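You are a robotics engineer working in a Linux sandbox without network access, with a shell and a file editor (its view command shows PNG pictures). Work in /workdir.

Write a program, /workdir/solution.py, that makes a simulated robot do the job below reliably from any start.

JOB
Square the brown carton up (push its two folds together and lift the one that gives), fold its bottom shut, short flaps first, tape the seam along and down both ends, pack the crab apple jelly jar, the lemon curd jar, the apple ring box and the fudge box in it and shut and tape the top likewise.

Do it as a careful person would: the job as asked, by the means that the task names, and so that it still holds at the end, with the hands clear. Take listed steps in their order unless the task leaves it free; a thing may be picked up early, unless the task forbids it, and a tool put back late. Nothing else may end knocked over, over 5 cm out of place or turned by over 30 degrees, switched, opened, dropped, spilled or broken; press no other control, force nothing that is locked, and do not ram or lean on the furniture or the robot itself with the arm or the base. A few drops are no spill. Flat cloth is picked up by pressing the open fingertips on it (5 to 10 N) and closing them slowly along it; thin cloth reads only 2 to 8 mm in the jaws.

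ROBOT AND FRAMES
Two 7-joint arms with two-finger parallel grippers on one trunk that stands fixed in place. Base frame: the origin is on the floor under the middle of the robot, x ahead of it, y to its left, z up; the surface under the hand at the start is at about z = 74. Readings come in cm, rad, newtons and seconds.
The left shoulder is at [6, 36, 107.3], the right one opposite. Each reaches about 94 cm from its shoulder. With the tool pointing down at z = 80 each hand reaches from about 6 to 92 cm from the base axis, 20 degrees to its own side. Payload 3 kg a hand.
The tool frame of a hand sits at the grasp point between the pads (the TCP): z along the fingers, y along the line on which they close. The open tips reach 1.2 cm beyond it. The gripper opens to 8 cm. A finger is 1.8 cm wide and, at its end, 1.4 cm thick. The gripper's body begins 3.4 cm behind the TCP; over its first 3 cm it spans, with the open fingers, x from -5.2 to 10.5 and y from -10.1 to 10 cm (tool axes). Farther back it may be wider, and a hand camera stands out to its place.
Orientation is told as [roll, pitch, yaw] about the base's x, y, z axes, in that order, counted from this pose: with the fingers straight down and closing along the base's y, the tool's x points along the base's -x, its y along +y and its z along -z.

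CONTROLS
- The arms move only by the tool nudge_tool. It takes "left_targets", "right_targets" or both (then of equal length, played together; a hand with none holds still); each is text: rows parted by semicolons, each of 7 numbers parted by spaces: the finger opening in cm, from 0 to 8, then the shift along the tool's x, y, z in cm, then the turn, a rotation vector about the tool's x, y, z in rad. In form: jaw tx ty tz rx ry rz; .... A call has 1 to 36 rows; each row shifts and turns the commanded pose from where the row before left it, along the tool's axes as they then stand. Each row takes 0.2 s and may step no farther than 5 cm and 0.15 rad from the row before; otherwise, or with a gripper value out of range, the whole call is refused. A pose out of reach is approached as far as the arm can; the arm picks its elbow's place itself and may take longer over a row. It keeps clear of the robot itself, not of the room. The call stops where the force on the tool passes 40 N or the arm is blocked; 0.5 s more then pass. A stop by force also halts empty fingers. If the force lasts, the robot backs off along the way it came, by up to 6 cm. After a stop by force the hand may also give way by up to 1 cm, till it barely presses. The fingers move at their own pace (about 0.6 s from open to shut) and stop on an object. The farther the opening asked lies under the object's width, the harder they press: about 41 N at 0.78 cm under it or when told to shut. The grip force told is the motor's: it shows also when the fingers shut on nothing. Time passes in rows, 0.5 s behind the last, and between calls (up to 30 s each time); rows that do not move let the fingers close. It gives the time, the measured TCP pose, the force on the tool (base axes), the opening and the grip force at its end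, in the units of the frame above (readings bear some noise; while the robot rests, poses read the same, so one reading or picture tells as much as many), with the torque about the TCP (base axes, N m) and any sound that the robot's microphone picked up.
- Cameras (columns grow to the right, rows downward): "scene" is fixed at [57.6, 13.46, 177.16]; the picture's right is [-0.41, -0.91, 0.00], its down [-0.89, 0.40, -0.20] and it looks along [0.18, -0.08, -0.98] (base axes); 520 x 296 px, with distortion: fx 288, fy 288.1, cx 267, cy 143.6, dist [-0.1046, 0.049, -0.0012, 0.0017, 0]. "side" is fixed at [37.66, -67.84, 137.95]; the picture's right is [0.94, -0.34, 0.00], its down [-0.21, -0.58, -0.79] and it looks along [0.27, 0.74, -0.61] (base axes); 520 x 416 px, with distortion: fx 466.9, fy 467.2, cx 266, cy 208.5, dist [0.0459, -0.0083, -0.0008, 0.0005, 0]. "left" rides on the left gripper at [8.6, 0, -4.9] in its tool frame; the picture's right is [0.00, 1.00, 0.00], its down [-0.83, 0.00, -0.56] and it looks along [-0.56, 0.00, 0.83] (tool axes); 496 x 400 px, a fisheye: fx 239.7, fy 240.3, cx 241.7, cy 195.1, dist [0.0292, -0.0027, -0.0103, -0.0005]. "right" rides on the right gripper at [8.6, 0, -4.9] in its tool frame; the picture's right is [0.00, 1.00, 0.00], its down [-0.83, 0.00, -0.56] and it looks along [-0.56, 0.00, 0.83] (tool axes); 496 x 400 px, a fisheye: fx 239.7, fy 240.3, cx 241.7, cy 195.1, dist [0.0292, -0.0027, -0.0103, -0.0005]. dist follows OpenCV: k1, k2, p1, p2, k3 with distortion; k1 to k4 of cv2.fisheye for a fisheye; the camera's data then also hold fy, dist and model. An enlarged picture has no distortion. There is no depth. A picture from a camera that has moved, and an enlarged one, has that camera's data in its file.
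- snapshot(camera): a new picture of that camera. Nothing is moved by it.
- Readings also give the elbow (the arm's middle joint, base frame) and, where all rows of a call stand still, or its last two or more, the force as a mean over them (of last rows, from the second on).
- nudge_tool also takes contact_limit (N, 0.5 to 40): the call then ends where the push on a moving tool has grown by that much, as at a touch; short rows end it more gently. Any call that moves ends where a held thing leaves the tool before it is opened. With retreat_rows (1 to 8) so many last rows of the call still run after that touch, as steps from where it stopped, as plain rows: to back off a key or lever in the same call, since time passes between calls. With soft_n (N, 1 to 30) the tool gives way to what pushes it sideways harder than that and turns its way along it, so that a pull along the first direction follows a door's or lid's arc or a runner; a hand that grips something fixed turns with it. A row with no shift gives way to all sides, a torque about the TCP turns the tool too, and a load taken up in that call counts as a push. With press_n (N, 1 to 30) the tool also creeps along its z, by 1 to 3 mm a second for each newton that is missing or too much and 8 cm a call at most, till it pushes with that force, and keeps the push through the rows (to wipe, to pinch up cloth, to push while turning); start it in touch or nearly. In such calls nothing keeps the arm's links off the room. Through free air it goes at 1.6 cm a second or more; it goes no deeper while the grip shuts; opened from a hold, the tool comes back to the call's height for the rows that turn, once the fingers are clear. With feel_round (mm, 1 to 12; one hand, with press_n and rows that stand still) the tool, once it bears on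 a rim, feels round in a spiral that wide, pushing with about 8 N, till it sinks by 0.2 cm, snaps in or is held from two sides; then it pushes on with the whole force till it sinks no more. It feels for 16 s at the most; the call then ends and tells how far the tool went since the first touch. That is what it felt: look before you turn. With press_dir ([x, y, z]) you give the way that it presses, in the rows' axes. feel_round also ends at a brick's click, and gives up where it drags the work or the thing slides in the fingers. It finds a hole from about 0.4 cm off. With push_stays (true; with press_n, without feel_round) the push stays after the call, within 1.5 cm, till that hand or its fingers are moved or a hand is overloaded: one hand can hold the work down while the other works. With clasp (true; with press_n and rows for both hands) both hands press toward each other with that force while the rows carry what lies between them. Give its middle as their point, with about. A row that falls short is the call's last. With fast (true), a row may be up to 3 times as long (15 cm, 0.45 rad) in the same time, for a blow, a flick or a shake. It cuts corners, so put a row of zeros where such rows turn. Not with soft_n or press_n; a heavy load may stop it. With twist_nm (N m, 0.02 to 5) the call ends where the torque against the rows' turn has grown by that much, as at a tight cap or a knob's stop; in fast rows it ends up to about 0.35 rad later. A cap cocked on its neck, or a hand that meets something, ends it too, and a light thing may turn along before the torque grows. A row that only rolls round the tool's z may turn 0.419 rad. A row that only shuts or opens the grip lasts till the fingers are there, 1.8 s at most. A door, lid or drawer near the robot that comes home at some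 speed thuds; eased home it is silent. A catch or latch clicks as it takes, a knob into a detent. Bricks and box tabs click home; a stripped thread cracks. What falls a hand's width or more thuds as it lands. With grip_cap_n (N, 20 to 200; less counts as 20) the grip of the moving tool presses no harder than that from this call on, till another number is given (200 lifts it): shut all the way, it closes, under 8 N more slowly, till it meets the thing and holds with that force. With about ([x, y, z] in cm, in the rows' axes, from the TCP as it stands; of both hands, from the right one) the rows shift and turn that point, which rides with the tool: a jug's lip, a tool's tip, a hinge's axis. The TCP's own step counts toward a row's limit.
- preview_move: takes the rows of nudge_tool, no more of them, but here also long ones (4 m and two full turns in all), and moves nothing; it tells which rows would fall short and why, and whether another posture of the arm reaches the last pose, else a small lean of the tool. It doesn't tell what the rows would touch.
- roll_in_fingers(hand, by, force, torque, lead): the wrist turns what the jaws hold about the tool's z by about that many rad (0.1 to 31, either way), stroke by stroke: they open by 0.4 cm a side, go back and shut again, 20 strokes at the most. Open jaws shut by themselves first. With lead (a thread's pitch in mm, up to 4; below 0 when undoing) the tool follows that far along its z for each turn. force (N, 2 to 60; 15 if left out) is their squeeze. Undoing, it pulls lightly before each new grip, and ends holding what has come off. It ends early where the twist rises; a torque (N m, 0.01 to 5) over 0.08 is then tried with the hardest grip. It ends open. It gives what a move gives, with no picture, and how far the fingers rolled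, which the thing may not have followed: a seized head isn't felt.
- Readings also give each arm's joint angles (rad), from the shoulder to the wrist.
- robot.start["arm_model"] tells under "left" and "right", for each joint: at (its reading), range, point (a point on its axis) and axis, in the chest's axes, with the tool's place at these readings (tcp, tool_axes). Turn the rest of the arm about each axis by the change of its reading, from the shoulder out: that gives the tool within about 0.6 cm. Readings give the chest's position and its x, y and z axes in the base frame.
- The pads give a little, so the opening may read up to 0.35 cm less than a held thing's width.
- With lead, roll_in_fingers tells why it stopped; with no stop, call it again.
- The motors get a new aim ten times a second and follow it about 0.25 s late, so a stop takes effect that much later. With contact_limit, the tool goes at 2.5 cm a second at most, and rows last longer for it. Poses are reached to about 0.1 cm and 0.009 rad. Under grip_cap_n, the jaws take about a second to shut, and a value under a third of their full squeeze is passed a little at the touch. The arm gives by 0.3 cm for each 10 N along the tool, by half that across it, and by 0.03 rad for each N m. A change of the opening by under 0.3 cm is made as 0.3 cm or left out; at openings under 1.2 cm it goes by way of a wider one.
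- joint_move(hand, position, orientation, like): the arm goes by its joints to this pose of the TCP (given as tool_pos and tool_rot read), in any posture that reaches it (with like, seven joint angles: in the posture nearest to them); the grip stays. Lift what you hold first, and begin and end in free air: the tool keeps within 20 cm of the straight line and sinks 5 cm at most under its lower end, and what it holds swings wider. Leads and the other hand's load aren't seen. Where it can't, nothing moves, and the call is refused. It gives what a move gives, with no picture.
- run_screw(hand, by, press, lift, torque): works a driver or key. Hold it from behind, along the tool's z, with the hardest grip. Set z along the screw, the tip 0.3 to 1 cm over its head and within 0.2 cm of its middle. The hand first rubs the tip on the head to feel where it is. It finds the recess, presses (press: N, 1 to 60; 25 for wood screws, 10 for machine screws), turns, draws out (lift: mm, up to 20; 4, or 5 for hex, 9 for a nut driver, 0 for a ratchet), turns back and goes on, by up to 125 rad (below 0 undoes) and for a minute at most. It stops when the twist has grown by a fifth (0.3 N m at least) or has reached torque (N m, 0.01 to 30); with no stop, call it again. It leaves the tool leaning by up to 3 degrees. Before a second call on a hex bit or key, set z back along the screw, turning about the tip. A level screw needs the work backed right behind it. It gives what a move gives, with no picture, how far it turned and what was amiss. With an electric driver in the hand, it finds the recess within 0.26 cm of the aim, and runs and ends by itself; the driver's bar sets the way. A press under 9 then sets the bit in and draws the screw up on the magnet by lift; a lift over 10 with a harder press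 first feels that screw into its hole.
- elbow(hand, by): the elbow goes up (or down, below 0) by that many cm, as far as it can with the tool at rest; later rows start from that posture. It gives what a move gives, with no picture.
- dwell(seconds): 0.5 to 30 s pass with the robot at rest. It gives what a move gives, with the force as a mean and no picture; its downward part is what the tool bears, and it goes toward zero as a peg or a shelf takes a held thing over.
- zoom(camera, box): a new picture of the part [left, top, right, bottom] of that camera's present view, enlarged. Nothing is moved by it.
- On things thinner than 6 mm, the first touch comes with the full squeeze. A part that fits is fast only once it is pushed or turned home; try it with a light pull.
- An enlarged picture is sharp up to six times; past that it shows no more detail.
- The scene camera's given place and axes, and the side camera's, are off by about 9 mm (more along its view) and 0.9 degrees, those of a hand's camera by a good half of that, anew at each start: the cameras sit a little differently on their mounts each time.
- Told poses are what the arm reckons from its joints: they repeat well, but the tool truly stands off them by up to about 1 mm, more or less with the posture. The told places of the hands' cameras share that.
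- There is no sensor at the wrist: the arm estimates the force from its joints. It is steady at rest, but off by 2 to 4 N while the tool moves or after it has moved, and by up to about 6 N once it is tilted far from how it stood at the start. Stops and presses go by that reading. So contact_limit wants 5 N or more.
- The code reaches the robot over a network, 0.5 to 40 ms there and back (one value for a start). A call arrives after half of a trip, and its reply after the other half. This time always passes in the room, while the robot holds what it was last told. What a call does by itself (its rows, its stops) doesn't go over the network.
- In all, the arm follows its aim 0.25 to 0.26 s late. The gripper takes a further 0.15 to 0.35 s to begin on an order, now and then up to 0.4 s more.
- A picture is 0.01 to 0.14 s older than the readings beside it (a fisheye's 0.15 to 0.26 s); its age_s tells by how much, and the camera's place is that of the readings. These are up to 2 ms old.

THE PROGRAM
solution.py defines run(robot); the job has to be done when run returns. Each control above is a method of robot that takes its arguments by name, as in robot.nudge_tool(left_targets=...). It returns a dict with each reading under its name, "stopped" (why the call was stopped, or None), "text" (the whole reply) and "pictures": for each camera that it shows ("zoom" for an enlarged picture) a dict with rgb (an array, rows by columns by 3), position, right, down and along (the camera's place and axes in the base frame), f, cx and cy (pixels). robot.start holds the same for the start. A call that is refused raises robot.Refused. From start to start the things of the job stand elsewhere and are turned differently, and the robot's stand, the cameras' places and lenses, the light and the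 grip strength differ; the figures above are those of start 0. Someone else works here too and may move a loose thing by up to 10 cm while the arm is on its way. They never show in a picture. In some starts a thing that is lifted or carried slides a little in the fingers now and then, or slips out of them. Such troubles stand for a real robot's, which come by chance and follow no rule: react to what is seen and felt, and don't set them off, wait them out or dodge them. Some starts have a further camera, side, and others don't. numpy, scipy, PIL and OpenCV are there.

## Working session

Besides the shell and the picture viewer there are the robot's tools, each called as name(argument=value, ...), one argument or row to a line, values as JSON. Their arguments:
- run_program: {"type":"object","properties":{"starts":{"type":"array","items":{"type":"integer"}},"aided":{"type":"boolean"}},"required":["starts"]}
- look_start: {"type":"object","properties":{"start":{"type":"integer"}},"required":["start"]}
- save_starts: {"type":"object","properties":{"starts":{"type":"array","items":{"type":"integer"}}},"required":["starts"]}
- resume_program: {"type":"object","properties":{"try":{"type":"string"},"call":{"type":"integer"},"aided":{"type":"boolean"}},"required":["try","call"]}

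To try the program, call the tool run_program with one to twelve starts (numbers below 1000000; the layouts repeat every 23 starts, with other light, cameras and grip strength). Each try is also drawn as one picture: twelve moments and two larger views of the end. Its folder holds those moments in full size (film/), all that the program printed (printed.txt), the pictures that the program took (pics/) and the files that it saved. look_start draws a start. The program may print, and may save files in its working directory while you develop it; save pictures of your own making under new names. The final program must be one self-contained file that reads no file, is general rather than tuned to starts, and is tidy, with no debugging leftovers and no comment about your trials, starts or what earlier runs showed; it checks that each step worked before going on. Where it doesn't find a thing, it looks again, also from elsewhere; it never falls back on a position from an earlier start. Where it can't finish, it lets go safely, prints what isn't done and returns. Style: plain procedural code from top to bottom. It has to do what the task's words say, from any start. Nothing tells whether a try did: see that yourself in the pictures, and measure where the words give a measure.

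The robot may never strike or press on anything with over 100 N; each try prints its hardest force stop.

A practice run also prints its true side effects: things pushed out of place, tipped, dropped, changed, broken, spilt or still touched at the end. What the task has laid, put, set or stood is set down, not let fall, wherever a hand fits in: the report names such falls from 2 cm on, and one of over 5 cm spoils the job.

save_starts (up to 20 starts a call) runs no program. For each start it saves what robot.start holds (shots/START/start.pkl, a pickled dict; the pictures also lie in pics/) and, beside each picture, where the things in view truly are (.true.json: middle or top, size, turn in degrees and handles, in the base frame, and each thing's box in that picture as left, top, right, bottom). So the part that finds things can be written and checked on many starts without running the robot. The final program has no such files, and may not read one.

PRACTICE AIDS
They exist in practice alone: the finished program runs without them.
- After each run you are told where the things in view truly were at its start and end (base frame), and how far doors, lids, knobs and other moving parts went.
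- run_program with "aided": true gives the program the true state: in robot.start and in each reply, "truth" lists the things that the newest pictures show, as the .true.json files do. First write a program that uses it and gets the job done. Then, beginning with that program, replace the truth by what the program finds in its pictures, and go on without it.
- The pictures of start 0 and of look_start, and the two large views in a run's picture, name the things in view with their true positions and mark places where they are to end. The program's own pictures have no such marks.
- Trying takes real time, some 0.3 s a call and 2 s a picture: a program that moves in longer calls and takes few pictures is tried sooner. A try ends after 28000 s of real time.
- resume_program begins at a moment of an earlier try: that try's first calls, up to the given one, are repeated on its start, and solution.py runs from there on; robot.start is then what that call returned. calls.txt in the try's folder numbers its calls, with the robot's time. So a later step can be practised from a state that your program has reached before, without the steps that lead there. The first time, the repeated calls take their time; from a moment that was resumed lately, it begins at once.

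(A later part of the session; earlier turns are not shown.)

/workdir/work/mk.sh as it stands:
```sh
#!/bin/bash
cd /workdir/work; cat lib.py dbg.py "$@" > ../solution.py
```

```bash
cd /workdir; ls src work vis runs | head -150; wc -l src/*.py
```

```text
runs:
003_start0
004_start0
005_start0
006_start19
007_start19
008_start19
009_start19
010_start19
011_start19
012_start19
013_start19
014_start19
015_start19
016_start19
017_start19
018_start19
019_start19
020_start19
021_start19
022_start19
023_start42
024_start42
025_start42
026_start42
027_start42
028_start42
029_start42
030_start42
031_start42
032_start42
033_start42
034_start42
035_start42
036_start42
037_start42
038_start42
039_start42
040_start0
040_start1
040_start19
040_start2
040_start3
040_start42
041_start42
042_start42
043_start42
044_start42
045_start42
046_start42
047_start42
048_start42
049_start42
050_start42
051_start42
052_start42
053_start42
054_start42
055_start42
056_start24
057_start24
058_start24

src:
a_motion.py
b2_find.py
b_vision.py
c_steps.py
dbg.py
main.py
mk.sh
t1.py
t2.py
t3.py
t4.py
t5.py
t6.py
t7.py
t8.py

vis:
t1.py
t2.py
t3.py
t4.py
t5.py
v.py

work:
c_steps_old.py
col.py
dbg.py
e1.py
e10.py
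e11.py
e12.py
e13.py
e14.py
e15.py
e16.py
e17.py
e18.py
e19.py
e2.py
e20.py
e21.py
e22.py
e3.py
e4.py
e5.py
e6.py
e7.py
e8.py
e9.py
ex0.py
gun0.py
k1.py
k2.py
k3.py
k4.py
k5.py
k6.py
k7.py
k8.py
kin.py
lay.py
lib.py
mk.sh
montage.py
om.py
om2.py
ortho.py
scene_m0.png
scene_m1.png
sq0.py
t.png
tile.py
  251 src/a_motion.py
  129 src/b2_find.py
  210 src/b_vision.py
  534 src/c_steps.py
   84 src/dbg.py
   21 src/main.py
   13 src/t1.py
   14 src/t2.py
   16 src/t3.py
   16 src/t4.py
   11 src/t5.py
   12 src/t6.py
   19 src/t7.py
   10 src/t8.py
 1340 total
```

```bash
cd /workdir; cat src/a_motion.py src/main.py src/mk.sh
```

```text
import math
import warnings

import cv2
import numpy as np
from scipy.spatial import ConvexHull
from scipy.spatial.transform import Rotation as Rot

warnings.filterwarnings('ignore', message='Gimbal lock')

# Lengths are in cm and angles in degrees. A pose is (position, 3 x 3 matrix of the tool's axes).
HANDS = ('left', 'right')
SIDE = {'left': 1, 'right': -1}
UP = np.array([0.0, 0.0, 1.0])
DOWN = np.diag([-1.0, 1.0, -1.0])
TABLE = 74.0
TIP = 1.2                   # how far the fingertips reach beyond the TCP
FINGER = 0.88               # half of a finger's width

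# The carton. Its place is (x, y, yaw of its length); its flaps are counted from upright, inward.
LONG, SHORT, WALL, FLAP, CARD = 21.0, 15.0, 9.6, 7.5, 0.35
STEP, SLOT = 0.4, 0.3       # the short flaps are hinged so much lower; all flaps are so much narrower at each side
FLAT = 2.0                  # how far it gapes when flat
ON_FLAPS, ON_BASE = 17.05, 9.8      # height of the upper hinges when it stands on open flaps, and on shut ones

# The tape gun, in its own frame: x from the handle to the roller, y toward the roll, z up as it lies on the table.
GUN_AXIS = 2.9              # height of its middle plane as it lies
ROLL_AT, ROLLER_AT, ROLLER = np.array([13.1, 2.6, 0.0]), np.array([23.55, -3.35, 0.0]), 1.2
GRIP_AT = np.array([5.0, 0.0, 0.35])
GUN_TILT = 30.0             # so tilted, the hand's body rests on the handle and the gun cannot droop

# The goods, each with its spot in the carton (along, across, floor) and the hand's turn and lean there.
GOODS = {
    'fudge box': dict(size=(7.0, 4.5, 4.0), colour='purple', hand='right', spot=(0.3, 1.0, 0.4), turn=-90, lean=15),
    'apple ring box': dict(size=(7.5, 4.0, 6.0), colour='green', hand='left', spot=(5.9, -1.0, 0.75), turn=-90, lean=0),
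    'crab apple jelly jar': dict(size=(5.0, 5.0, 6.2), colour='red', hand='left', spot=(-5.5, -3.3, 0.75), turn=-90, lean=0),
    'lemon curd jar': dict(size=(5.0, 5.0, 6.2), colour='yellow', hand='right', spot=(-5.5, 3.3, 0.75), turn=90, lean=0),
}

S = {}                      # the robot, its newest readings, what it was last told and what it has found


class Failed(Exception):
    """A step did not work."""


# ---------------------------------------------------------------- geometry

def unit(v):
    v = np.asarray(v, float)
    return v / np.linalg.norm(v)


def sin(deg):
    return np.sin(np.radians(deg))


def cos(deg):
    return np.cos(np.radians(deg))


def rot(axis, deg):
    return Rot.from_rotvec(unit(axis) * math.radians(deg)).as_matrix()


def wrap(deg, period=360):
    return (deg + period / 2) % period - period / 2


def heading(deg):
    return np.array([cos(deg), sin(deg), 0.0])


def bearing(v):
    return math.degrees(math.atan2(v[1], v[0]))


def down(yaw):
    return rot(UP, yaw) @ DOWN


def frame(z, y):
    z = unit(z)
    y = unit(np.asarray(y, float) - z * (np.asarray(y, float) @ z))
    return np.column_stack([np.cross(y, z), y, z])


def at(place, a, b, z):
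    """The point a along and b across a place (x, y, yaw), z above the table."""
    return np.array([place[0], place[1], TABLE + z]) + a * heading(place[2]) + b * heading(place[2] + 90)


def shoulder(hand):
    return np.array([6.0, 36.0 * SIDE[hand], 107.3])


# ---------------------------------------------------------------- moving the arms

def note(reply):
    S['now'] = reply
    return reply


def pose(hand):
    now = S['now']
    return np.array(now[hand + '_tool_pos'], float), Rot.from_euler('xyz', now[hand + '_tool_rot']).as_matrix() @ DOWN


def force(hand):
    return np.array(S['now'][hand + '_contact_force'], float)


def gap(hand):
    return S['now'][hand + '_finger_gap']


def setup(robot):
    S['robot'] = robot
    note(robot.dwell(seconds=0.5))
    S['cmd'] = {h: pose(h) for h in HANDS}
    S['jaw'] = {h: 0.0 if S['now'][h + '_grip_force'] > 10 else min(8.0, round(gap(h), 1)) for h in HANDS}
    S['heard'] = ''


def wait(seconds):
    note(S['robot'].dwell(seconds=seconds))


def rows(hand, poses):
    p0, r0 = S['cmd'][hand]
    out = []
    for p, r in poses:
        out.append('%.2f %.4f %.4f %.4f %.5f %.5f %.5f' % (
            S['jaw'][hand], *(r0.T @ (p - p0)), *Rot.from_matrix(r0.T @ r).as_rotvec()))
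        p0, r0 = p, r
    return '; '.join(out)


def follow(paths, step=4.0, turn=0.14, jaw=None, **options):
    """Play the hands' paths (equally long lists of poses) together, in rows of at most step cm and turn rad."""
    for hand in paths:
        if jaw is not None:
            S['jaw'][hand] = jaw
    dense = {h: [] for h in paths}
    last = {h: S['cmd'][h] for h in paths}
    for goals in zip(*paths.values()):
        goal = dict(zip(paths, goals))
        spin = {h: Rot.from_matrix(last[h][1].T @ goal[h][1]).as_rotvec() for h in paths}
        n = math.ceil(max(max(np.linalg.norm(goal[h][0] - last[h][0]) / step, np.linalg.norm(spin[h]) / turn, 0.5)
                          for h in paths) - 1e-6)
        for h in paths:
            dense[h] += [(last[h][0] + (goal[h][0] - last[h][0]) * k / n,
                          last[h][1] @ Rot.from_rotvec(spin[h] * k / n).as_matrix()) for k in range(1, n + 1)]
        last = goal
    for i in range(0, len(dense[hand]), 36):
        part = {h: dense[h][i:i + 36] for h in paths}
        reply = note(S['robot'].nudge_tool(**{h + '_targets': rows(h, part[h]) for h in paths}, **options))
        lines = reply['text'].split('\n')
        S['heard'] += ' '.join(line for line in lines if 'heard' in line)
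        short = [line for line in lines if 'short' in line]
        for h in paths:
            off = np.linalg.norm(pose(h)[0] - part[h][-1][0]) > 2.0
            S['cmd'][h] = pose(h) if reply['stopped'] or short or off or 'press_n' in options else part[h][-1]
        if reply['stopped'] and 'contact_limit' in options:
            break
        if reply['stopped'] or short:
            raise Failed('a move did not finish: %s' % (reply['stopped'] or short[0]))
    return reply


def go(hand, *poses, **options):
    return follow({hand: poses or [S['cmd'][hand]]}, **options)


def both(poses, values, **options):
    """Move both hands through poses(side, value) for each of the values."""
    return follow({h: [poses(SIDE[h], v) for v in values] for h in HANDS}, **options)


def shifted(hand, by):
    p, r = S['cmd'][hand]
    return p + by, r


def lean_and_yaw(hand, p, r):
    """Split an orientation into a lean and the yaw by which the wrist gets there."""
    axis = np.cross(-UP, r[:, 2])
    lean = axis / (np.linalg.norm(axis) + 1e-12) * math.acos(np.clip(-r[2, 2], -1, 1))
    yaw = bearing(-(Rot.from_rotvec(-lean).as_matrix() @ r)[:, 0])
    middle = bearing(p - shoulder(hand)) - 57 * SIDE[hand]
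    return lean, middle + wrap(yaw - middle)


def arc(hand, goal, n=8):
    """A straight path to a pose on which the wrist turns the way that it has room for."""
    start = S['cmd'][hand]
    (lean0, yaw0), (lean1, yaw1) = lean_and_yaw(hand, *start), lean_and_yaw(hand, *goal)
    return [(start[0] + (goal[0] - start[0]) * t,
             Rot.from_rotvec(lean0 + (lean1 - lean0) * t).as_matrix() @ down(yaw0 + (yaw1 - yaw0) * t))
            for t in np.arange(1, n + 1) / n]


def travel(goals, height, **options):
    """Take the hands up to a height over the table, across, and down to their goals."""
    def high(p, r):
        return np.array([p[0], p[1], max(p[2], TABLE + height)]), r

    n = math.ceil(max(abs(lean_and_yaw(h, *g)[1] - lean_and_yaw(h, *S['cmd'][h])[1]) for h, g in goals.items()) / 48 + 0.01)
    paths = {}
    for hand, goal in goals.items():
        start = S['cmd'][hand]
        S['cmd'][hand] = high(*start)
        paths[hand] = [high(*start)] + arc(hand, high(*goal), n) + [goal]
        S['cmd'][hand] = start
    return follow(paths, **options)


def press(hand, newtons):
    """Push down with a force that stays until this hand moves again."""
    p, r = S['cmd'][hand]
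    go(hand, *[(p, r)] * 10, press_n=newtons, press_dir=(r.T @ -UP).tolist(), push_stays=True)


def rest(*hands):
    travel({h: (np.array([56.0, 30.0 * SIDE[h], TABLE + 32]), down(-30 * SIDE[h])) for h in hands or HANDS}, 30)


def back_off():
    """Let go of whatever the hands bear on, and lift them."""
    for hand in HANDS:
        try:
            p, r = pose(hand)
            go(hand, jaw=min(8.0, gap(hand) + 2))
            go(hand, (p - 2 * r[:, 2], r), (p - 3 * r[:, 2] + UP * max(0.0, TABLE + 20 - p[2]), r), step=1.5)
        except Failed as trouble:
            print('The %s hand is not clear: %s' % (hand, trouble))


def attempt(action, *arguments):
    try:
        action(*arguments)
    except Failed as trouble:
        print('Trouble: %s' % trouble)
        back_off()


def tries(failure, count=3):
    yield from range(count)
    raise Failed(failure)


# ---------------------------------------------------------------- the job

def run(robot):
    setup(robot)
    try:
        q = survey()
        clear_table(q)
        q = square_up(q)
        q = stand_up(q)
        q = seal(shut(q, ON_FLAPS), ON_FLAPS)
        q = open_top(turn_over(q))
        for name in GOODS:
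            pack(name, q)
            q = see_upright(q, ON_BASE)
        q = raise_top(q)
        q = seal(shut(q, ON_BASE), ON_BASE)
        rest()
        print('done', S['now']['time'])
    except Failed as trouble:
        print('FAILED', trouble)
        log('failed'); S['robot'].snapshot(camera='scene')
#!/bin/bash
cd /workdir/src; cat a_motion.py b_vision.py b2_find.py c_steps.py dbg.py "$@" > ../solution.py; python3 -m py_compile ../solution.py
```

```bash
cd /workdir; cat src/c_steps.py
```

```text
# ---------------------------------------------------------------- looking at the carton

def eyes(place, top, turn=0):
    """Both cameras on a carton, so that between them they see both ends and both sides."""
    target, height = at(place, 0, 0, top / 2), 26 + 0.6 * top
    return {'left': view_pose(at(place, 0, 0, height) + 28 * heading(88 + turn), target),
            'right': view_pose(at(place, 0, 0, height) + 26 * heading(-126 + turn), target)}


def see_lying(guess):
    top = 1 + SHORT * sin(guess[3])
    travel(eyes(guess, top), top + 8)
    return find_carton(look(), lying_carton, guess, [2, 2, 6, 10], [0.5, 0.5, 2, 3])[0]


def see_upright(guess, hinge):
    top = hinge + FLAP * cos(min(np.abs(guess[4:])))
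    travel(eyes(guess, top), top + 6)
    return find_carton(look(), lambda q: upright_carton(q, hinge), guess, [2, 2, 6, 0, 0, 0, 0, 0], [0.5, 0.5, 2, 2, 5, 5, 5, 5])[0]


def with_flaps(q, shorts=None, longs=None):
    q = np.array([*q, 0, 0, 0, 0, 0][:8], float)
    if shorts is not None:
        q[[4, 6]] = shorts
    if longs is not None:
        q[[5, 7]] = longs
    return q


def near(place, goal, distance, turn):
    return math.dist(place[:2], goal[:2]) < distance and abs(place[2] - goal[2]) < turn


def station(name):
    """Where the carton is worked on: within reach of both arms and well on the table."""
    return np.array([np.clip(S['table'][0] + 12, 68, 71), *{'flat': (-19, 90), 'roll': (-11, 90), 'work': (-3, 45)}[name]])


# ---------------------------------------------------------------- the goods

def survey():
    views = []
    for eye, target in (((52, 32, 40), (72, 30, 0)), ((66, 28, 32), (71, -2, 0)), ((82, 27, 30), (69, 0, 0))):
        travel({h: view_pose(np.array(eye) * [1, SIDE[h], 1] + TABLE * UP, np.array(target) * [1, SIDE[h], 1] + TABLE * UP)
                for h in HANDS}, 26, jaw=8)
        views += look()
    find_table(views)
    flat, found = calibrate(views)
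    find_table(views)
    S['gun'] = find_gun(views)
    S['goods'] = {name: find_good(name, views) for name in GOODS}
    return flat


def grasp_pose(name, lean):
    """The hand on a good's top edge, tilted where it is far off and turned so that the fingers miss its neighbours."""
    good, where = GOODS[name], S['goods'][name]
    hand, (length, width, height) = good['hand'], good['size']
    out = (at(where, 0, 0, 0) - shoulder(hand))[:2]
    tilt = math.degrees(math.asin(np.clip((np.linalg.norm(out) - 77) / 21, 0, 0.6)))
    others = [solid for other, place in S['goods'].items() if other != name for solid in good_model(place, GOODS[other]['size'])]
    outlines = [np.float32(solid[0, :, :2]) for solid in others + lying_gun(S['gun'])]

    def merit(yaw):
        tips = [at([*where[:2], yaw], 0, side * (width / 2 + 2), 0)[:2] for side in (1, -1)]
        room = min(-cv2.pointPolygonTest(outline, tuple(tip), True) for outline in outlines for tip in tips)
        return min(room, 3.0) - abs(yaw - bearing(out) + (0 if tilt else 15 * SIDE[hand])) / 100

    turns = [wrap(where[2] - bearing(out), 180)] if length > width else range(-90, 91, 10)
    yaw = max((bearing(out) + turn for turn in turns), key=merit)
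    return at(where, 0, 0, height - 0.7), rot(heading(bearing(out) - 90), tilt) @ down(yaw) @ rot([0, 1, 0], lean)


def pick(name, lean):
    """Look at a good from close by and take it. Gives the lean of the hand at which it hangs upright."""
    good = GOODS[name]
    hand, width = good['hand'], good['size'][1]
    for _ in tries('the %s cannot be picked up' % name, 6):
        p, r = grasp_pose(name, lean)
        travel({hand: (p - 8 * r[:, 2], r)}, 21, jaw=min(8.0, width + 2.5))
        before, where = S['goods'][name], find_good(name, look(hand))
        if where is None:
            continue
        S['goods'][name] = where
        if math.dist(before[:2], where[:2]) > 2.5:
            continue
        p, r = grasp_pose(name, lean)
        go(hand, (p - 4 * r[:, 2], r))
        go(hand, (p, r), step=1.2)
        go(hand, jaw=0, grip_cap_n=20)
        go(hand, (p + 3 * UP, r), step=1.5)
        log('picked ' + name)
        if abs(gap(hand) - width) < 0.8:
            return math.degrees(math.atan2(r[2, 0], -r[2, 2]))
        go(hand, (p, r), step=1.5)
        go(hand, jaw=8)


def put(name, place, floor, lean, height):
    """Set the held good down at a place, coming over at a height."""
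    good = GOODS[name]
    hand, (_, width, tall) = good['hand'], good['size']

    def above(z):
        return at(place, 0, 0, floor + tall - 0.7 + z), down(place[2]) @ rot([0, 1, 0], lean)

    travel({hand: above(height)}, floor + tall + height, step=3)
    go(hand, above(min(height, 7)), step=1.5)
    go(hand, above(0.1), step=0.5, contact_limit=10)
    log('put %s %s %s' % (name, S['now']['stopped'] is not None, np.round(pose(hand)[0] - above(0)[0], 2)))
    go(hand, jaw=width + 1.0)
    go(hand, above(4), above(height + 2), step=2)


def parking_room(name, flat):
    """For each point of the grid, by how much a good standing there keeps clear of the work and within its hand's reach."""
    def corners(place, half_length, half_width, shift=0.0):
        return [at(place, shift + a * half_length, b * half_width, 0)[:2] for a in (1, -1) for b in (1, -1)]

    zones = [corners(flat, 19, 13) + corners(station('flat'), 19, 13), corners(station('roll'), 33, 12), corners(S['gun'], 6, 10.5, 2)]
    zones += [corners(where, 6.5, 6.5) for other, where in S['goods'].items() if other in S['parked']]
    free = np.ones(GRID.shape[:2], np.uint8)
    for zone in zones:
        cv2.fillConvexPoly(free, cv2.convexHull(np.int32(np.rint(zone - GRID[0, 0, :2])[:, ::-1])), 0)
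    reach = np.linalg.norm((GRID - shoulder(GOODS[name]['hand']))[..., :2], axis=2)
    return np.minimum(cv2.distanceTransform(free, cv2.DIST_L2, 5) - 4.5, 76 - reach)


def clear_table(flat):
    S['parked'] = []
    for name in sorted(GOODS, key=lambda n: S['goods'][n][0]):
        room, where = parking_room(name, flat), S['goods'][name]
        way = np.linalg.norm(GRID[..., :2] - where[:2], axis=2)
        if room.flat[way.argmin()] < 0:
            merit = np.minimum(np.minimum(room, S['room'] - 6), 1.5) - way / 100 - 9 * (GRID[..., 1] * SIDE[GOODS[name]['hand']] < 0)
            spot = np.array([*GRID.reshape(-1, 3)[merit.argmax(), :2], 0.0])
            print('park', name, spot, merit.max())
            put(name, spot, 0, pick(name, 0), 8)
            S['goods'][name] = spot
        S['parked'].append(name)


def pack(name, q):
    good = GOODS[name]
    a, b, floor = good['spot']
    lean = pick(name, good['lean'])
    put(name, [*at(q, a, b, 0)[:2], q[2] + good['turn']], floor, lean, 16)
    S['goods'][name] = np.array([*at(q, a, b, 0)[:2], q[2] + 90])
    look(good['hand'])


# ---------------------------------------------------------------- squaring and moving the carton

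def drag(place, goal, top, half):
    """Slide the shut or flat carton to another place with the fingertips of both hands on its top."""
    def hands(side, q):
        return at(q[:3], side * half, 0, top + TIP + q[3]), down(q[2] + 90 + side * 90)

    place = place[:3]
    travel({h: hands(SIDE[h], [*place, 2.0]) for h in HANDS}, top + 12, jaw=7)
    both(hands, [[*place, 0.3], [*place, -0.25]], step=0.6)
    log('pressing')
    both(hands, [[*(place + (goal - place) * t), -0.25] for t in np.linspace(0, 1, 9)], step=1.2, turn=0.06)
    both(hands, [[*goal, 1.0], [*goal, 6.0]], step=2)


def carry_by_flap(place, goal, hinge):
    """Slide the open carton to another place by one of its upright long flaps."""
    def hold(q, z):
        return at(q, 0, -SHORT / 2 - CARD / 2, hinge + FLAP + z), down(q[2])

    place = place[:3]
    travel({'right': hold(place, 3)}, hinge + FLAP + 5, jaw=4)
    go('right', hold(place, -1.5), step=1.5)
    go('right', jaw=0, grip_cap_n=20)
    go('right', *[hold(place + (goal - place) * t, -1.3) for t in np.linspace(0, 1, 7)], step=1.0, turn=0.06)
    go('right', hold(goal, -1.5))
    go('right', jaw=4)
    go('right', hold(goal, 5))


def open_up(q):
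    """The left fingers stop the fold that stays down; the right ones push the other fold in and carry it up and over."""
    along = heading(q[2])
    low_fold = at(q, LONG / 2 + SHORT / 2 * cos(q[3]), 0, 0)

    def stop(angle, push, lift=0.0):
        lean = np.interp(angle, [30, 65], [0, 20])
        z = 0.3 + 2 * FINGER * sin(lean)
        heights, behind = np.array([z, z + 5.5 * cos(lean) + 4.32 * sin(lean)]), np.array([0, 4.32 * cos(lean) - 5.5 * sin(lean)])
        wall = min(0, *(((heights - CARD) * cos(angle) - CARD) / sin(angle) - behind)) if angle > 45 else 0
        r = rot(np.cross(along, UP), -lean) @ down(q[2] - 180)
        return low_fold - (wall + push) * along + (z + lift) * UP - r @ [-FINGER, 0, TIP], r

    def carry(angle, push, bear=0.0, lift=0.0):
        wall = UP * sin(angle) - along * cos(angle)
        fold = low_fold + 0.37 * UP - LONG * along + SHORT * wall
        r = down(q[2])
        return fold + push * unit(low_fold + CARD * UP - fold) - bear * wall + lift * UP - r @ [-FINGER, 0, TIP], r

    def hands(side, angle):
        push = np.interp(angle, [8, 20, 34], [1.5, 0.7, 0.2])
        return stop(angle, push) if side > 0 else carry(angle, push, np.interp(angle, [30, 70, 80, 92], [0, 0.2, 0.2, 0.55]))

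    start = q[3]
    travel({'left': stop(start, -1.5, 1.2), 'right': carry(start, -1.5, lift=1.5)}, 10 + SHORT * sin(start), jaw=6)
    follow({'left': [stop(start, -1.5), hands(1, start)], 'right': [carry(start, -1.5), hands(-1, start)]}, step=0.3)
    log('preloaded')
    both(hands, [*np.arange(start + 2, 91, 2), 92], step=1.0)
    log('opened')
    go('left', shifted('left', 2 * along), step=0.5)
    go('left', shifted('left', along + 8 * UP), shifted('left', 14 * along + 20 * UP))
    go('right', *[carry(angle, 0.2, 0.5) for angle in range(94, 135, 2)], step=1.0)
    log('over')
    wait(4)
    go('right', *[carry(angle, 0.2, np.interp(angle, [90, 120], [0, 0.4])) for angle in range(132, 89, -2)], step=1.0)
    go('right', shifted('right', 2 * UP), step=0.5)
    go('right', shifted('right', 5 * UP))


def square_up(q):
    for _ in tries('the carton does not open', 4):
        if q[3] < 20 and not near(q, station('flat'), 3, 6):
            attempt(drag, q, station('flat'), 0.95, 14)
            q = see_lying([*station('flat'), FLAT])
        attempt(open_up, q)
        q = see_lying([*at(q, SHORT / 2 * cos(q[3]), 0, 0)[:2], q[2], 88])
        if abs(q[3] - 90) < 9:
            return q


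def clasp_pose(place, side, height, roll, apart):
    """Fingertips toward an end wall; the hand is rolled about the carton's length and its wrist is kept off the table."""
    along, lean = heading(place[2]), -12 * cos(roll)
    r = rot(along, roll) @ frame(-side * along, np.cross(-side * along, UP)) @ rot([0, 1, 0], lean)
    return at(place, side * (LONG / 2 + CARD + apart + FINGER * abs(sin(lean))), 0, height) - TIP * r[:, 2], r


def roll_over(place, goal, first, last, start, end):
    """Clasp the end walls at a height, roll the hands from first to last, and set the carton down with the clasp at the end height."""
    def hands(side, q):
        return clasp_pose(q[0], side, *q[1:])

    place, free, squeeze = place[:3], 19.0, -0.7
    travel({h: hands(SIDE[h], (place, free, -90, 4)) for h in HANDS}, 30, jaw=5)
    both(hands, [(place, free, roll, 4) for roll in np.linspace(-90, first, 4)] + [(place, start + 1, first, 3)])
    both(hands, [(place, start, first, 1)], step=1.2)
    both(hands, [(place, start, first, squeeze)], step=0.4)
    log('clasped')
    both(hands, [(place, 16.5, first, squeeze)], step=1.5)
    both(hands, [(place + (goal - place) * t, 16.5, first + (last - first) * t, squeeze) for t in np.linspace(0, 1, 37)[1:]], turn=0.1)
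    log('rolled')
    both(hands, [(goal, end + 1, last, squeeze)], step=1.5)
    both(hands, [(goal, end, last, squeeze), (goal, end, last, 0.6)], step=0.35)
    both(hands, [(goal, end + 0.5, last, 3), (goal, free, last, 4)] + [(goal, free, roll, 4) for roll in np.linspace(last, -90, 5)])


def bring_to_work(q, hinge):
    for _ in tries('the carton cannot be moved to where it is worked on'):
        attempt(carry_by_flap, q, station('work'), hinge)
        q = see_upright([*station('work'), *q[3:]], hinge)
        if near(q, station('work'), 2, 7):
            return q


def stand_up(q):
    roll_over(q, station('roll') + [2, 0, 0], -30, 60, 10.0, ON_FLAPS - WALL / 2)
    return bring_to_work(see_upright(with_flaps(station('roll')), ON_FLAPS), ON_FLAPS)


def turn_over(q):
    drag(q, station('roll'), ON_FLAPS + 0.45, 9)
    q = see_upright([*station('roll'), *q[3:]], ON_FLAPS)
    roll_over(q, station('roll'), -160, 20, 10.2, 7.3)
    return bring_to_work(see_upright(with_flaps(station('roll')), ON_BASE), ON_BASE)


# ---------------------------------------------------------------- the flaps

def short_flap_pose(place, hinge, side, angle, radius, off=0.0):
    """The outside of one open finger on a short flap, so far from its hinge; the hand stays between the long flaps."""
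    r = rot(heading(place[2]), -25) @ down(place[2] + (100 if side > 0 else 90))
    edge = np.interp(angle, [90, 100], [5.4, 4.0])
    a = LONG / 2 - radius * sin(angle) + (CARD + off) * cos(angle) + edge
    z = hinge - STEP + radius * cos(angle) + (CARD + off) * sin(angle)
    return at(place, side * (a - edge), -2.0, z) - r @ [-FINGER, edge * side, TIP], r


def fold_shorts(q, hinge, most):
    def hands(side, angle):
        return short_flap_pose(q, hinge, side, angle, np.interp(angle, [60, 100], [6.0, 4.8]))

    start = min(q[4], q[6])
    travel({h: short_flap_pose(q, hinge, SIDE[h], start, 6.0, 2.0) for h in HANDS}, hinge + FLAP + 5, jaw=8)
    both(hands, np.linspace(start, most, 30), step=0.7)
    wait(12)
    log('shorts down')
    both(hands, np.arange(most, 50, -8), step=1.0)
    follow({h: [shifted(h, 2 * SIDE[h] * heading(q[2]) + 3 * UP), shifted(h, 3 * SIDE[h] * heading(q[2]) + 9 * UP)] for h in HANDS})


def long_flap_tool(place, side, lean):
    return rot(heading(place[2]), -side * lean) @ down(place[2] - side * 90)


def on_long_edge(place, hinge, side, angle, off=-0.1):
    """The ends of the leaning fingers on a long flap's free edge, which folds it without tipping the carton."""
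    r = long_flap_tool(place, side, np.interp(angle, [10, 40], [25, 35]))
    edge = at(place, 0, side * (SHORT / 2 - FLAP * sin(angle) + CARD * cos(angle)), hinge + FLAP * cos(angle) + CARD * sin(angle))
    return edge + 0.2 * r[:, 0] - (TIP + off) * r[:, 2], r


def on_long_face(place, hinge, side, angle, radius, off=0.0, along=0.0, lean=35):
    r = long_flap_tool(place, side, lean)
    normal = side * heading(place[2] + 90) * cos(angle) + UP * sin(angle)
    spot = at(place, along, side * (SHORT / 2 - radius * sin(angle)), hinge + radius * cos(angle))
    return spot + (CARD + off + FINGER * abs(r[:, 0] @ normal)) * normal - TIP * r[:, 2], r


def fold_long(hand, q, hinge):
    side = SIDE[hand]
    start = min(q[6 - side], 40)
    travel({hand: on_long_edge(q, hinge, side, start, 2.0)}, hinge + FLAP + 5, jaw=4)
    go(hand, *[on_long_edge(q, hinge, side, angle) for angle in np.arange(start, 43, 2)],
       *[on_long_face(q, hinge, side, angle, np.interp(angle, [50, 90], [6.3, 4.2]), np.interp(angle, [60, 90], [0, -0.55]))
         for angle in range(50, 91, 4)], step=0.6)


def fold_longs(q, hinge):
    """One hand holds both short flaps down until the first long flap lies on them."""
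    def hold(z):
        return at(q, 0, -4.3, hinge + TIP + z), down(q[2] + 90)

    rest('left')
    travel({'right': hold(5.5)}, hinge + FLAP + 5, jaw=8)
    go('right', hold(-0.15), step=0.6)
    log('held')
    fold_long('left', q, hinge)
    log('left long')
    go('right', hold(2), hold(9), step=1.5)
    fold_long('right', q, hinge)
    wait(10)
    log('right long')
    follow({h: [shifted(h, 7 * UP)] for h in HANDS}, step=1.0)


def shut(q, hinge):
    for _ in tries('the short flaps do not stay folded'):
        attempt(fold_shorts, q, hinge, 120 if hinge == ON_FLAPS else 108)
        q = see_upright(with_flaps(q, shorts=60), hinge)
        if min(q[4], q[6]) > 47:
            break
    for _ in tries('the long flaps do not stay folded'):
        attempt(fold_longs, q, hinge)
        q = see_upright(with_flaps(q, 88, 45), hinge)
        if min(q[5], q[7]) > 28:
            return q


def flap_root(place, hinge, long, side):
    """The middle of a flap's hinge, and the yaw in which the flap opens."""
    yaw = place[2] + (90 if long else 0) + (0 if side > 0 else 180)
    return at([*place[:2], yaw], (SHORT if long else LONG) / 2, 0, hinge if long else hinge - STEP), yaw


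def inside_flap(place, long, side, angle, off=0.0):
    """A fingertip on the inner face of a flap that is opened outward by an angle."""
    root, yaw = flap_root(place, ON_BASE, long, side)
    out = heading(yaw)
    r = rot(np.cross(UP, out), np.interp(angle, [10, 70], [20, 0] if long else [0, -15])) @ down(yaw + 180)
    normal = UP * sin(angle) - out * cos(angle)
    return root + 5.5 * (out * sin(angle) + UP * cos(angle)) + (off + FINGER * abs(r[:, 0] @ normal)) * normal - TIP * r[:, 2], r


def splay(q, long):
    def hands(side, angle):
        return inside_flap(q, long, side, angle)

    travel({h: inside_flap(q, long, SIDE[h], 0, 1.2) for h in HANDS}, ON_BASE + FLAP + 4, jaw=4)
    both(hands, np.arange(0, 126, 5), step=0.8)
    wait(3)
    both(hands, np.arange(125, 50, -10), step=1.2)
    follow({h: [shifted(h, 7 * UP)] for h in HANDS})


def outside_flap(place, long, side, angle, off=0.0):
    """The side of the shut fingers against the edge of a flap that hangs outward, or their tip on its outer face."""
    root, yaw = flap_root(place, ON_BASE, long, side)
    out, along = heading(yaw), heading(yaw + 90)
    lean = np.interp(angle, [-35, 25], [0, 35 if long else 12])
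    swing = np.interp(angle, [-50, -10], [15, 0]) * np.sign(along @ (root - shoulder('left' if side > 0 else 'right')))
    r = rot(along, lean) @ rot(out, swing) @ down(yaw + 180)
    radial, normal = UP * cos(angle) - out * sin(angle), UP * sin(angle) + out * cos(angle)
    sunk = r[:, 2] if angle + lean < 0 else -radial
    return root + FLAP * radial + CARD * normal + 1.7 * sunk + (FINGER + off) * r[:, 0] - TIP * r[:, 2], r


def raise_flaps(q, long):
    def hands(side, angle):
        return outside_flap(q, long, side, angle)

    start, most = min(q[4 + long], q[6 + long]), 14 if long else 12
    travel({h: outside_flap(q, long, SIDE[h], start, 1.2) for h in HANDS}, ON_BASE + FLAP + 4, jaw=0)
    both(hands, np.linspace(start, most, 21), step=0.8)
    both(hands, np.linspace(most, -25, 5), step=1.2)
    follow({h: [shifted(h, 5 * UP)] for h in HANDS})


def open_top(q):
    """Bend the top flaps far out, since the hands are wider than the carton."""
    for _ in tries('the top flaps do not stay open'):
        for long in (0, 1):
            if max(q[4 + long], q[6 + long]) > -55:
                attempt(splay, q, long)
        q = see_upright(with_flaps(q, -71, -71), ON_BASE)
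        if max(q[4:]) < -55:
            return q


def raise_top(q):
    for _ in tries('the top flaps do not stay up'):
        for long in (0, 1):
            if min(q[4 + long], q[6 + long]) < -22:
                attempt(raise_flaps, q, long)
        q = see_upright(with_flaps(q, -11, -11), ON_BASE)
        if min(q[4:]) > -22:
            return q


# ---------------------------------------------------------------- the tape

GUN_IN_HAND = np.array([[cos(GUN_TILT), 0, sin(GUN_TILT)], [0, -1, 0], [sin(GUN_TILT), 0, -cos(GUN_TILT)]])
EDGE = 1.1                  # the carton's top edges are as good as rounded by so much
TAIL = 5.5                  # how far the tape goes down the ends


def gun_grip(lift=0.0):
    return at(S['gun'], GRIP_AT[0], 0, GUN_AXIS + GRIP_AT[2] + lift), rot(UP, S['gun'][2]) @ GUN_IN_HAND.T


def take_gun():
    travel({'left': gun_grip(20)}, 26, jaw=6)
    S['gun'] = find_gun(look('left'))
    go('left', gun_grip(6))
    go('left', gun_grip(1), gun_grip(), step=1.0)
    go('left', jaw=0, grip_cap_n=200)
    go('left', gun_grip(2), gun_grip(16), step=1.5)
    look('left')


def return_gun():
    travel({'left': gun_grip(8)}, 42)
    go('left', gun_grip(1), step=1.5)
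    go('left', gun_grip(), step=0.4)
    go('left', jaw=6)
    go('left', gun_grip(14))


def gun_pose(place, roller, lean, push):
    """The hand's pose with the roller at a point and the handle leaning ahead, set off so that the roller pushes with a force."""
    ahead = heading(place[2])
    x, y = -UP * cos(lean) - ahead * sin(lean), UP * sin(lean) - ahead * cos(lean)
    gun = np.column_stack([x, y, np.cross(x, y)])
    arm, r = gun @ (ROLLER_AT - GRIP_AT), gun @ GUN_IN_HAND.T
    give = 0.015 * (push + r[:, 2] * (r[:, 2] @ push)) + 0.0003 * np.cross(np.cross(arm, push), arm)
    return roller - arm + give, r


def on_seam(place, hinge, s, push, off=0.0, lean=None):
    """The gun with its roller s cm along the seam from the middle, round the edges and down the ends."""
    half, bow = LONG / 2 + CARD - EDGE, (ROLLER + EDGE) * math.pi / 2
    bend = np.clip((abs(s) - half) / bow, 0, 1) * 90
    normal = np.sign(s) * heading(place[2]) * sin(bend) + UP * cos(bend)
    roller = at(place, np.clip(s, -half, half), 0, hinge + CARD + 0.05 - EDGE - max(0.0, abs(s) - half - bow)) + (EDGE + ROLLER + off) * normal
    return gun_pose(place, roller, lean or np.interp(s, [-12, -8, 3, 10, 13], [-10, -5, 18, 45, 56]), -push * normal)


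def tack(q, hinge):
    """While one hand holds the long flaps down at the near end, a short piece of tape fixes them at the other."""
    def holder(z):
        r = rot(heading(q[2] + 90), -20) @ down(q[2])
        return at(q, -8.5, 0, hinge + z) - r @ [FINGER, 0, TIP], r

    travel({'right': holder(8)}, hinge + FLAP + 4, jaw=8)
    go('right', holder(1.5), step=0.6)
    go('right', jaw=4.5)
    go('right', holder(0.05), step=0.5)
    log('holder')
    travel({'left': on_seam(q, hinge, 4.5, 0, 4)}, hinge + 27, step=3, turn=0.1)
    go('left', on_seam(q, hinge, 4.5, 0, 0.3), step=1.0)
    log('hover')
    go('left', on_seam(q, hinge, 4.5, 16), step=0.3)
    log('landed')
    go('left', *[on_seam(q, hinge, s, 16) for s in np.arange(5, 9.1, 0.5)])
    log('tack')
    go('left', shifted('left', 13 * UP), step=1.5)
    go('right', holder(2), holder(8), step=1.5)
    log('let go')


def lay_strip(q, hinge):
    """One strip up the near end, along the seam and down the far end, while the other hand steadies the carton."""
    def steady(off):
        return on_long_face(q, hinge, -1, 90, 1.8, off, along=-2.0, lean=38)

    end = LONG / 2 + CARD - 2 * EDGE + (ROLLER + EDGE) * math.pi / 2 + TAIL
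    travel({'right': steady(4)}, hinge + 8, jaw=8)
    go('right', steady(-0.2), step=0.8)
    press('right', 13)
    log('steady')
    go('left', on_seam(q, hinge, -9, 0, 5), on_seam(q, hinge, -12, 0, 3), on_seam(q, hinge, -end, 0, 2), step=3, turn=0.1)
    log('hover')
    go('left', on_seam(q, hinge, -end, 14), step=0.4)
    log('near wall')
    for lo, hi in ((-end, -13.5), (-13.5, -9), (-9, 0), (0, 9), (9, 13.5), (13.5, end)):
        go('left', *[on_seam(q, hinge, s, np.interp(abs(s), [10.5, 12.5], [16, 14])) for s in np.linspace(lo, hi, round((hi - lo) * 2) + 1)[1:]])
        log('s %.0f' % hi)
    go('left', on_seam(q, hinge, end, 6, lean=40), turn=0.04)
    log('cut')
    go('left', shifted('left', 3 * heading(q[2])), shifted('left', 3 * heading(q[2]) + 16 * UP), step=1.5)
    go('right', steady(5), step=1.5)


def seal(q, hinge):
    rest('right')
    take_gun()
    tack(q, hinge)
    lay_strip(q, hinge)
    rest('right')
    return_gun()
    return see_upright(with_flaps(q, 90, 90), hinge)
```

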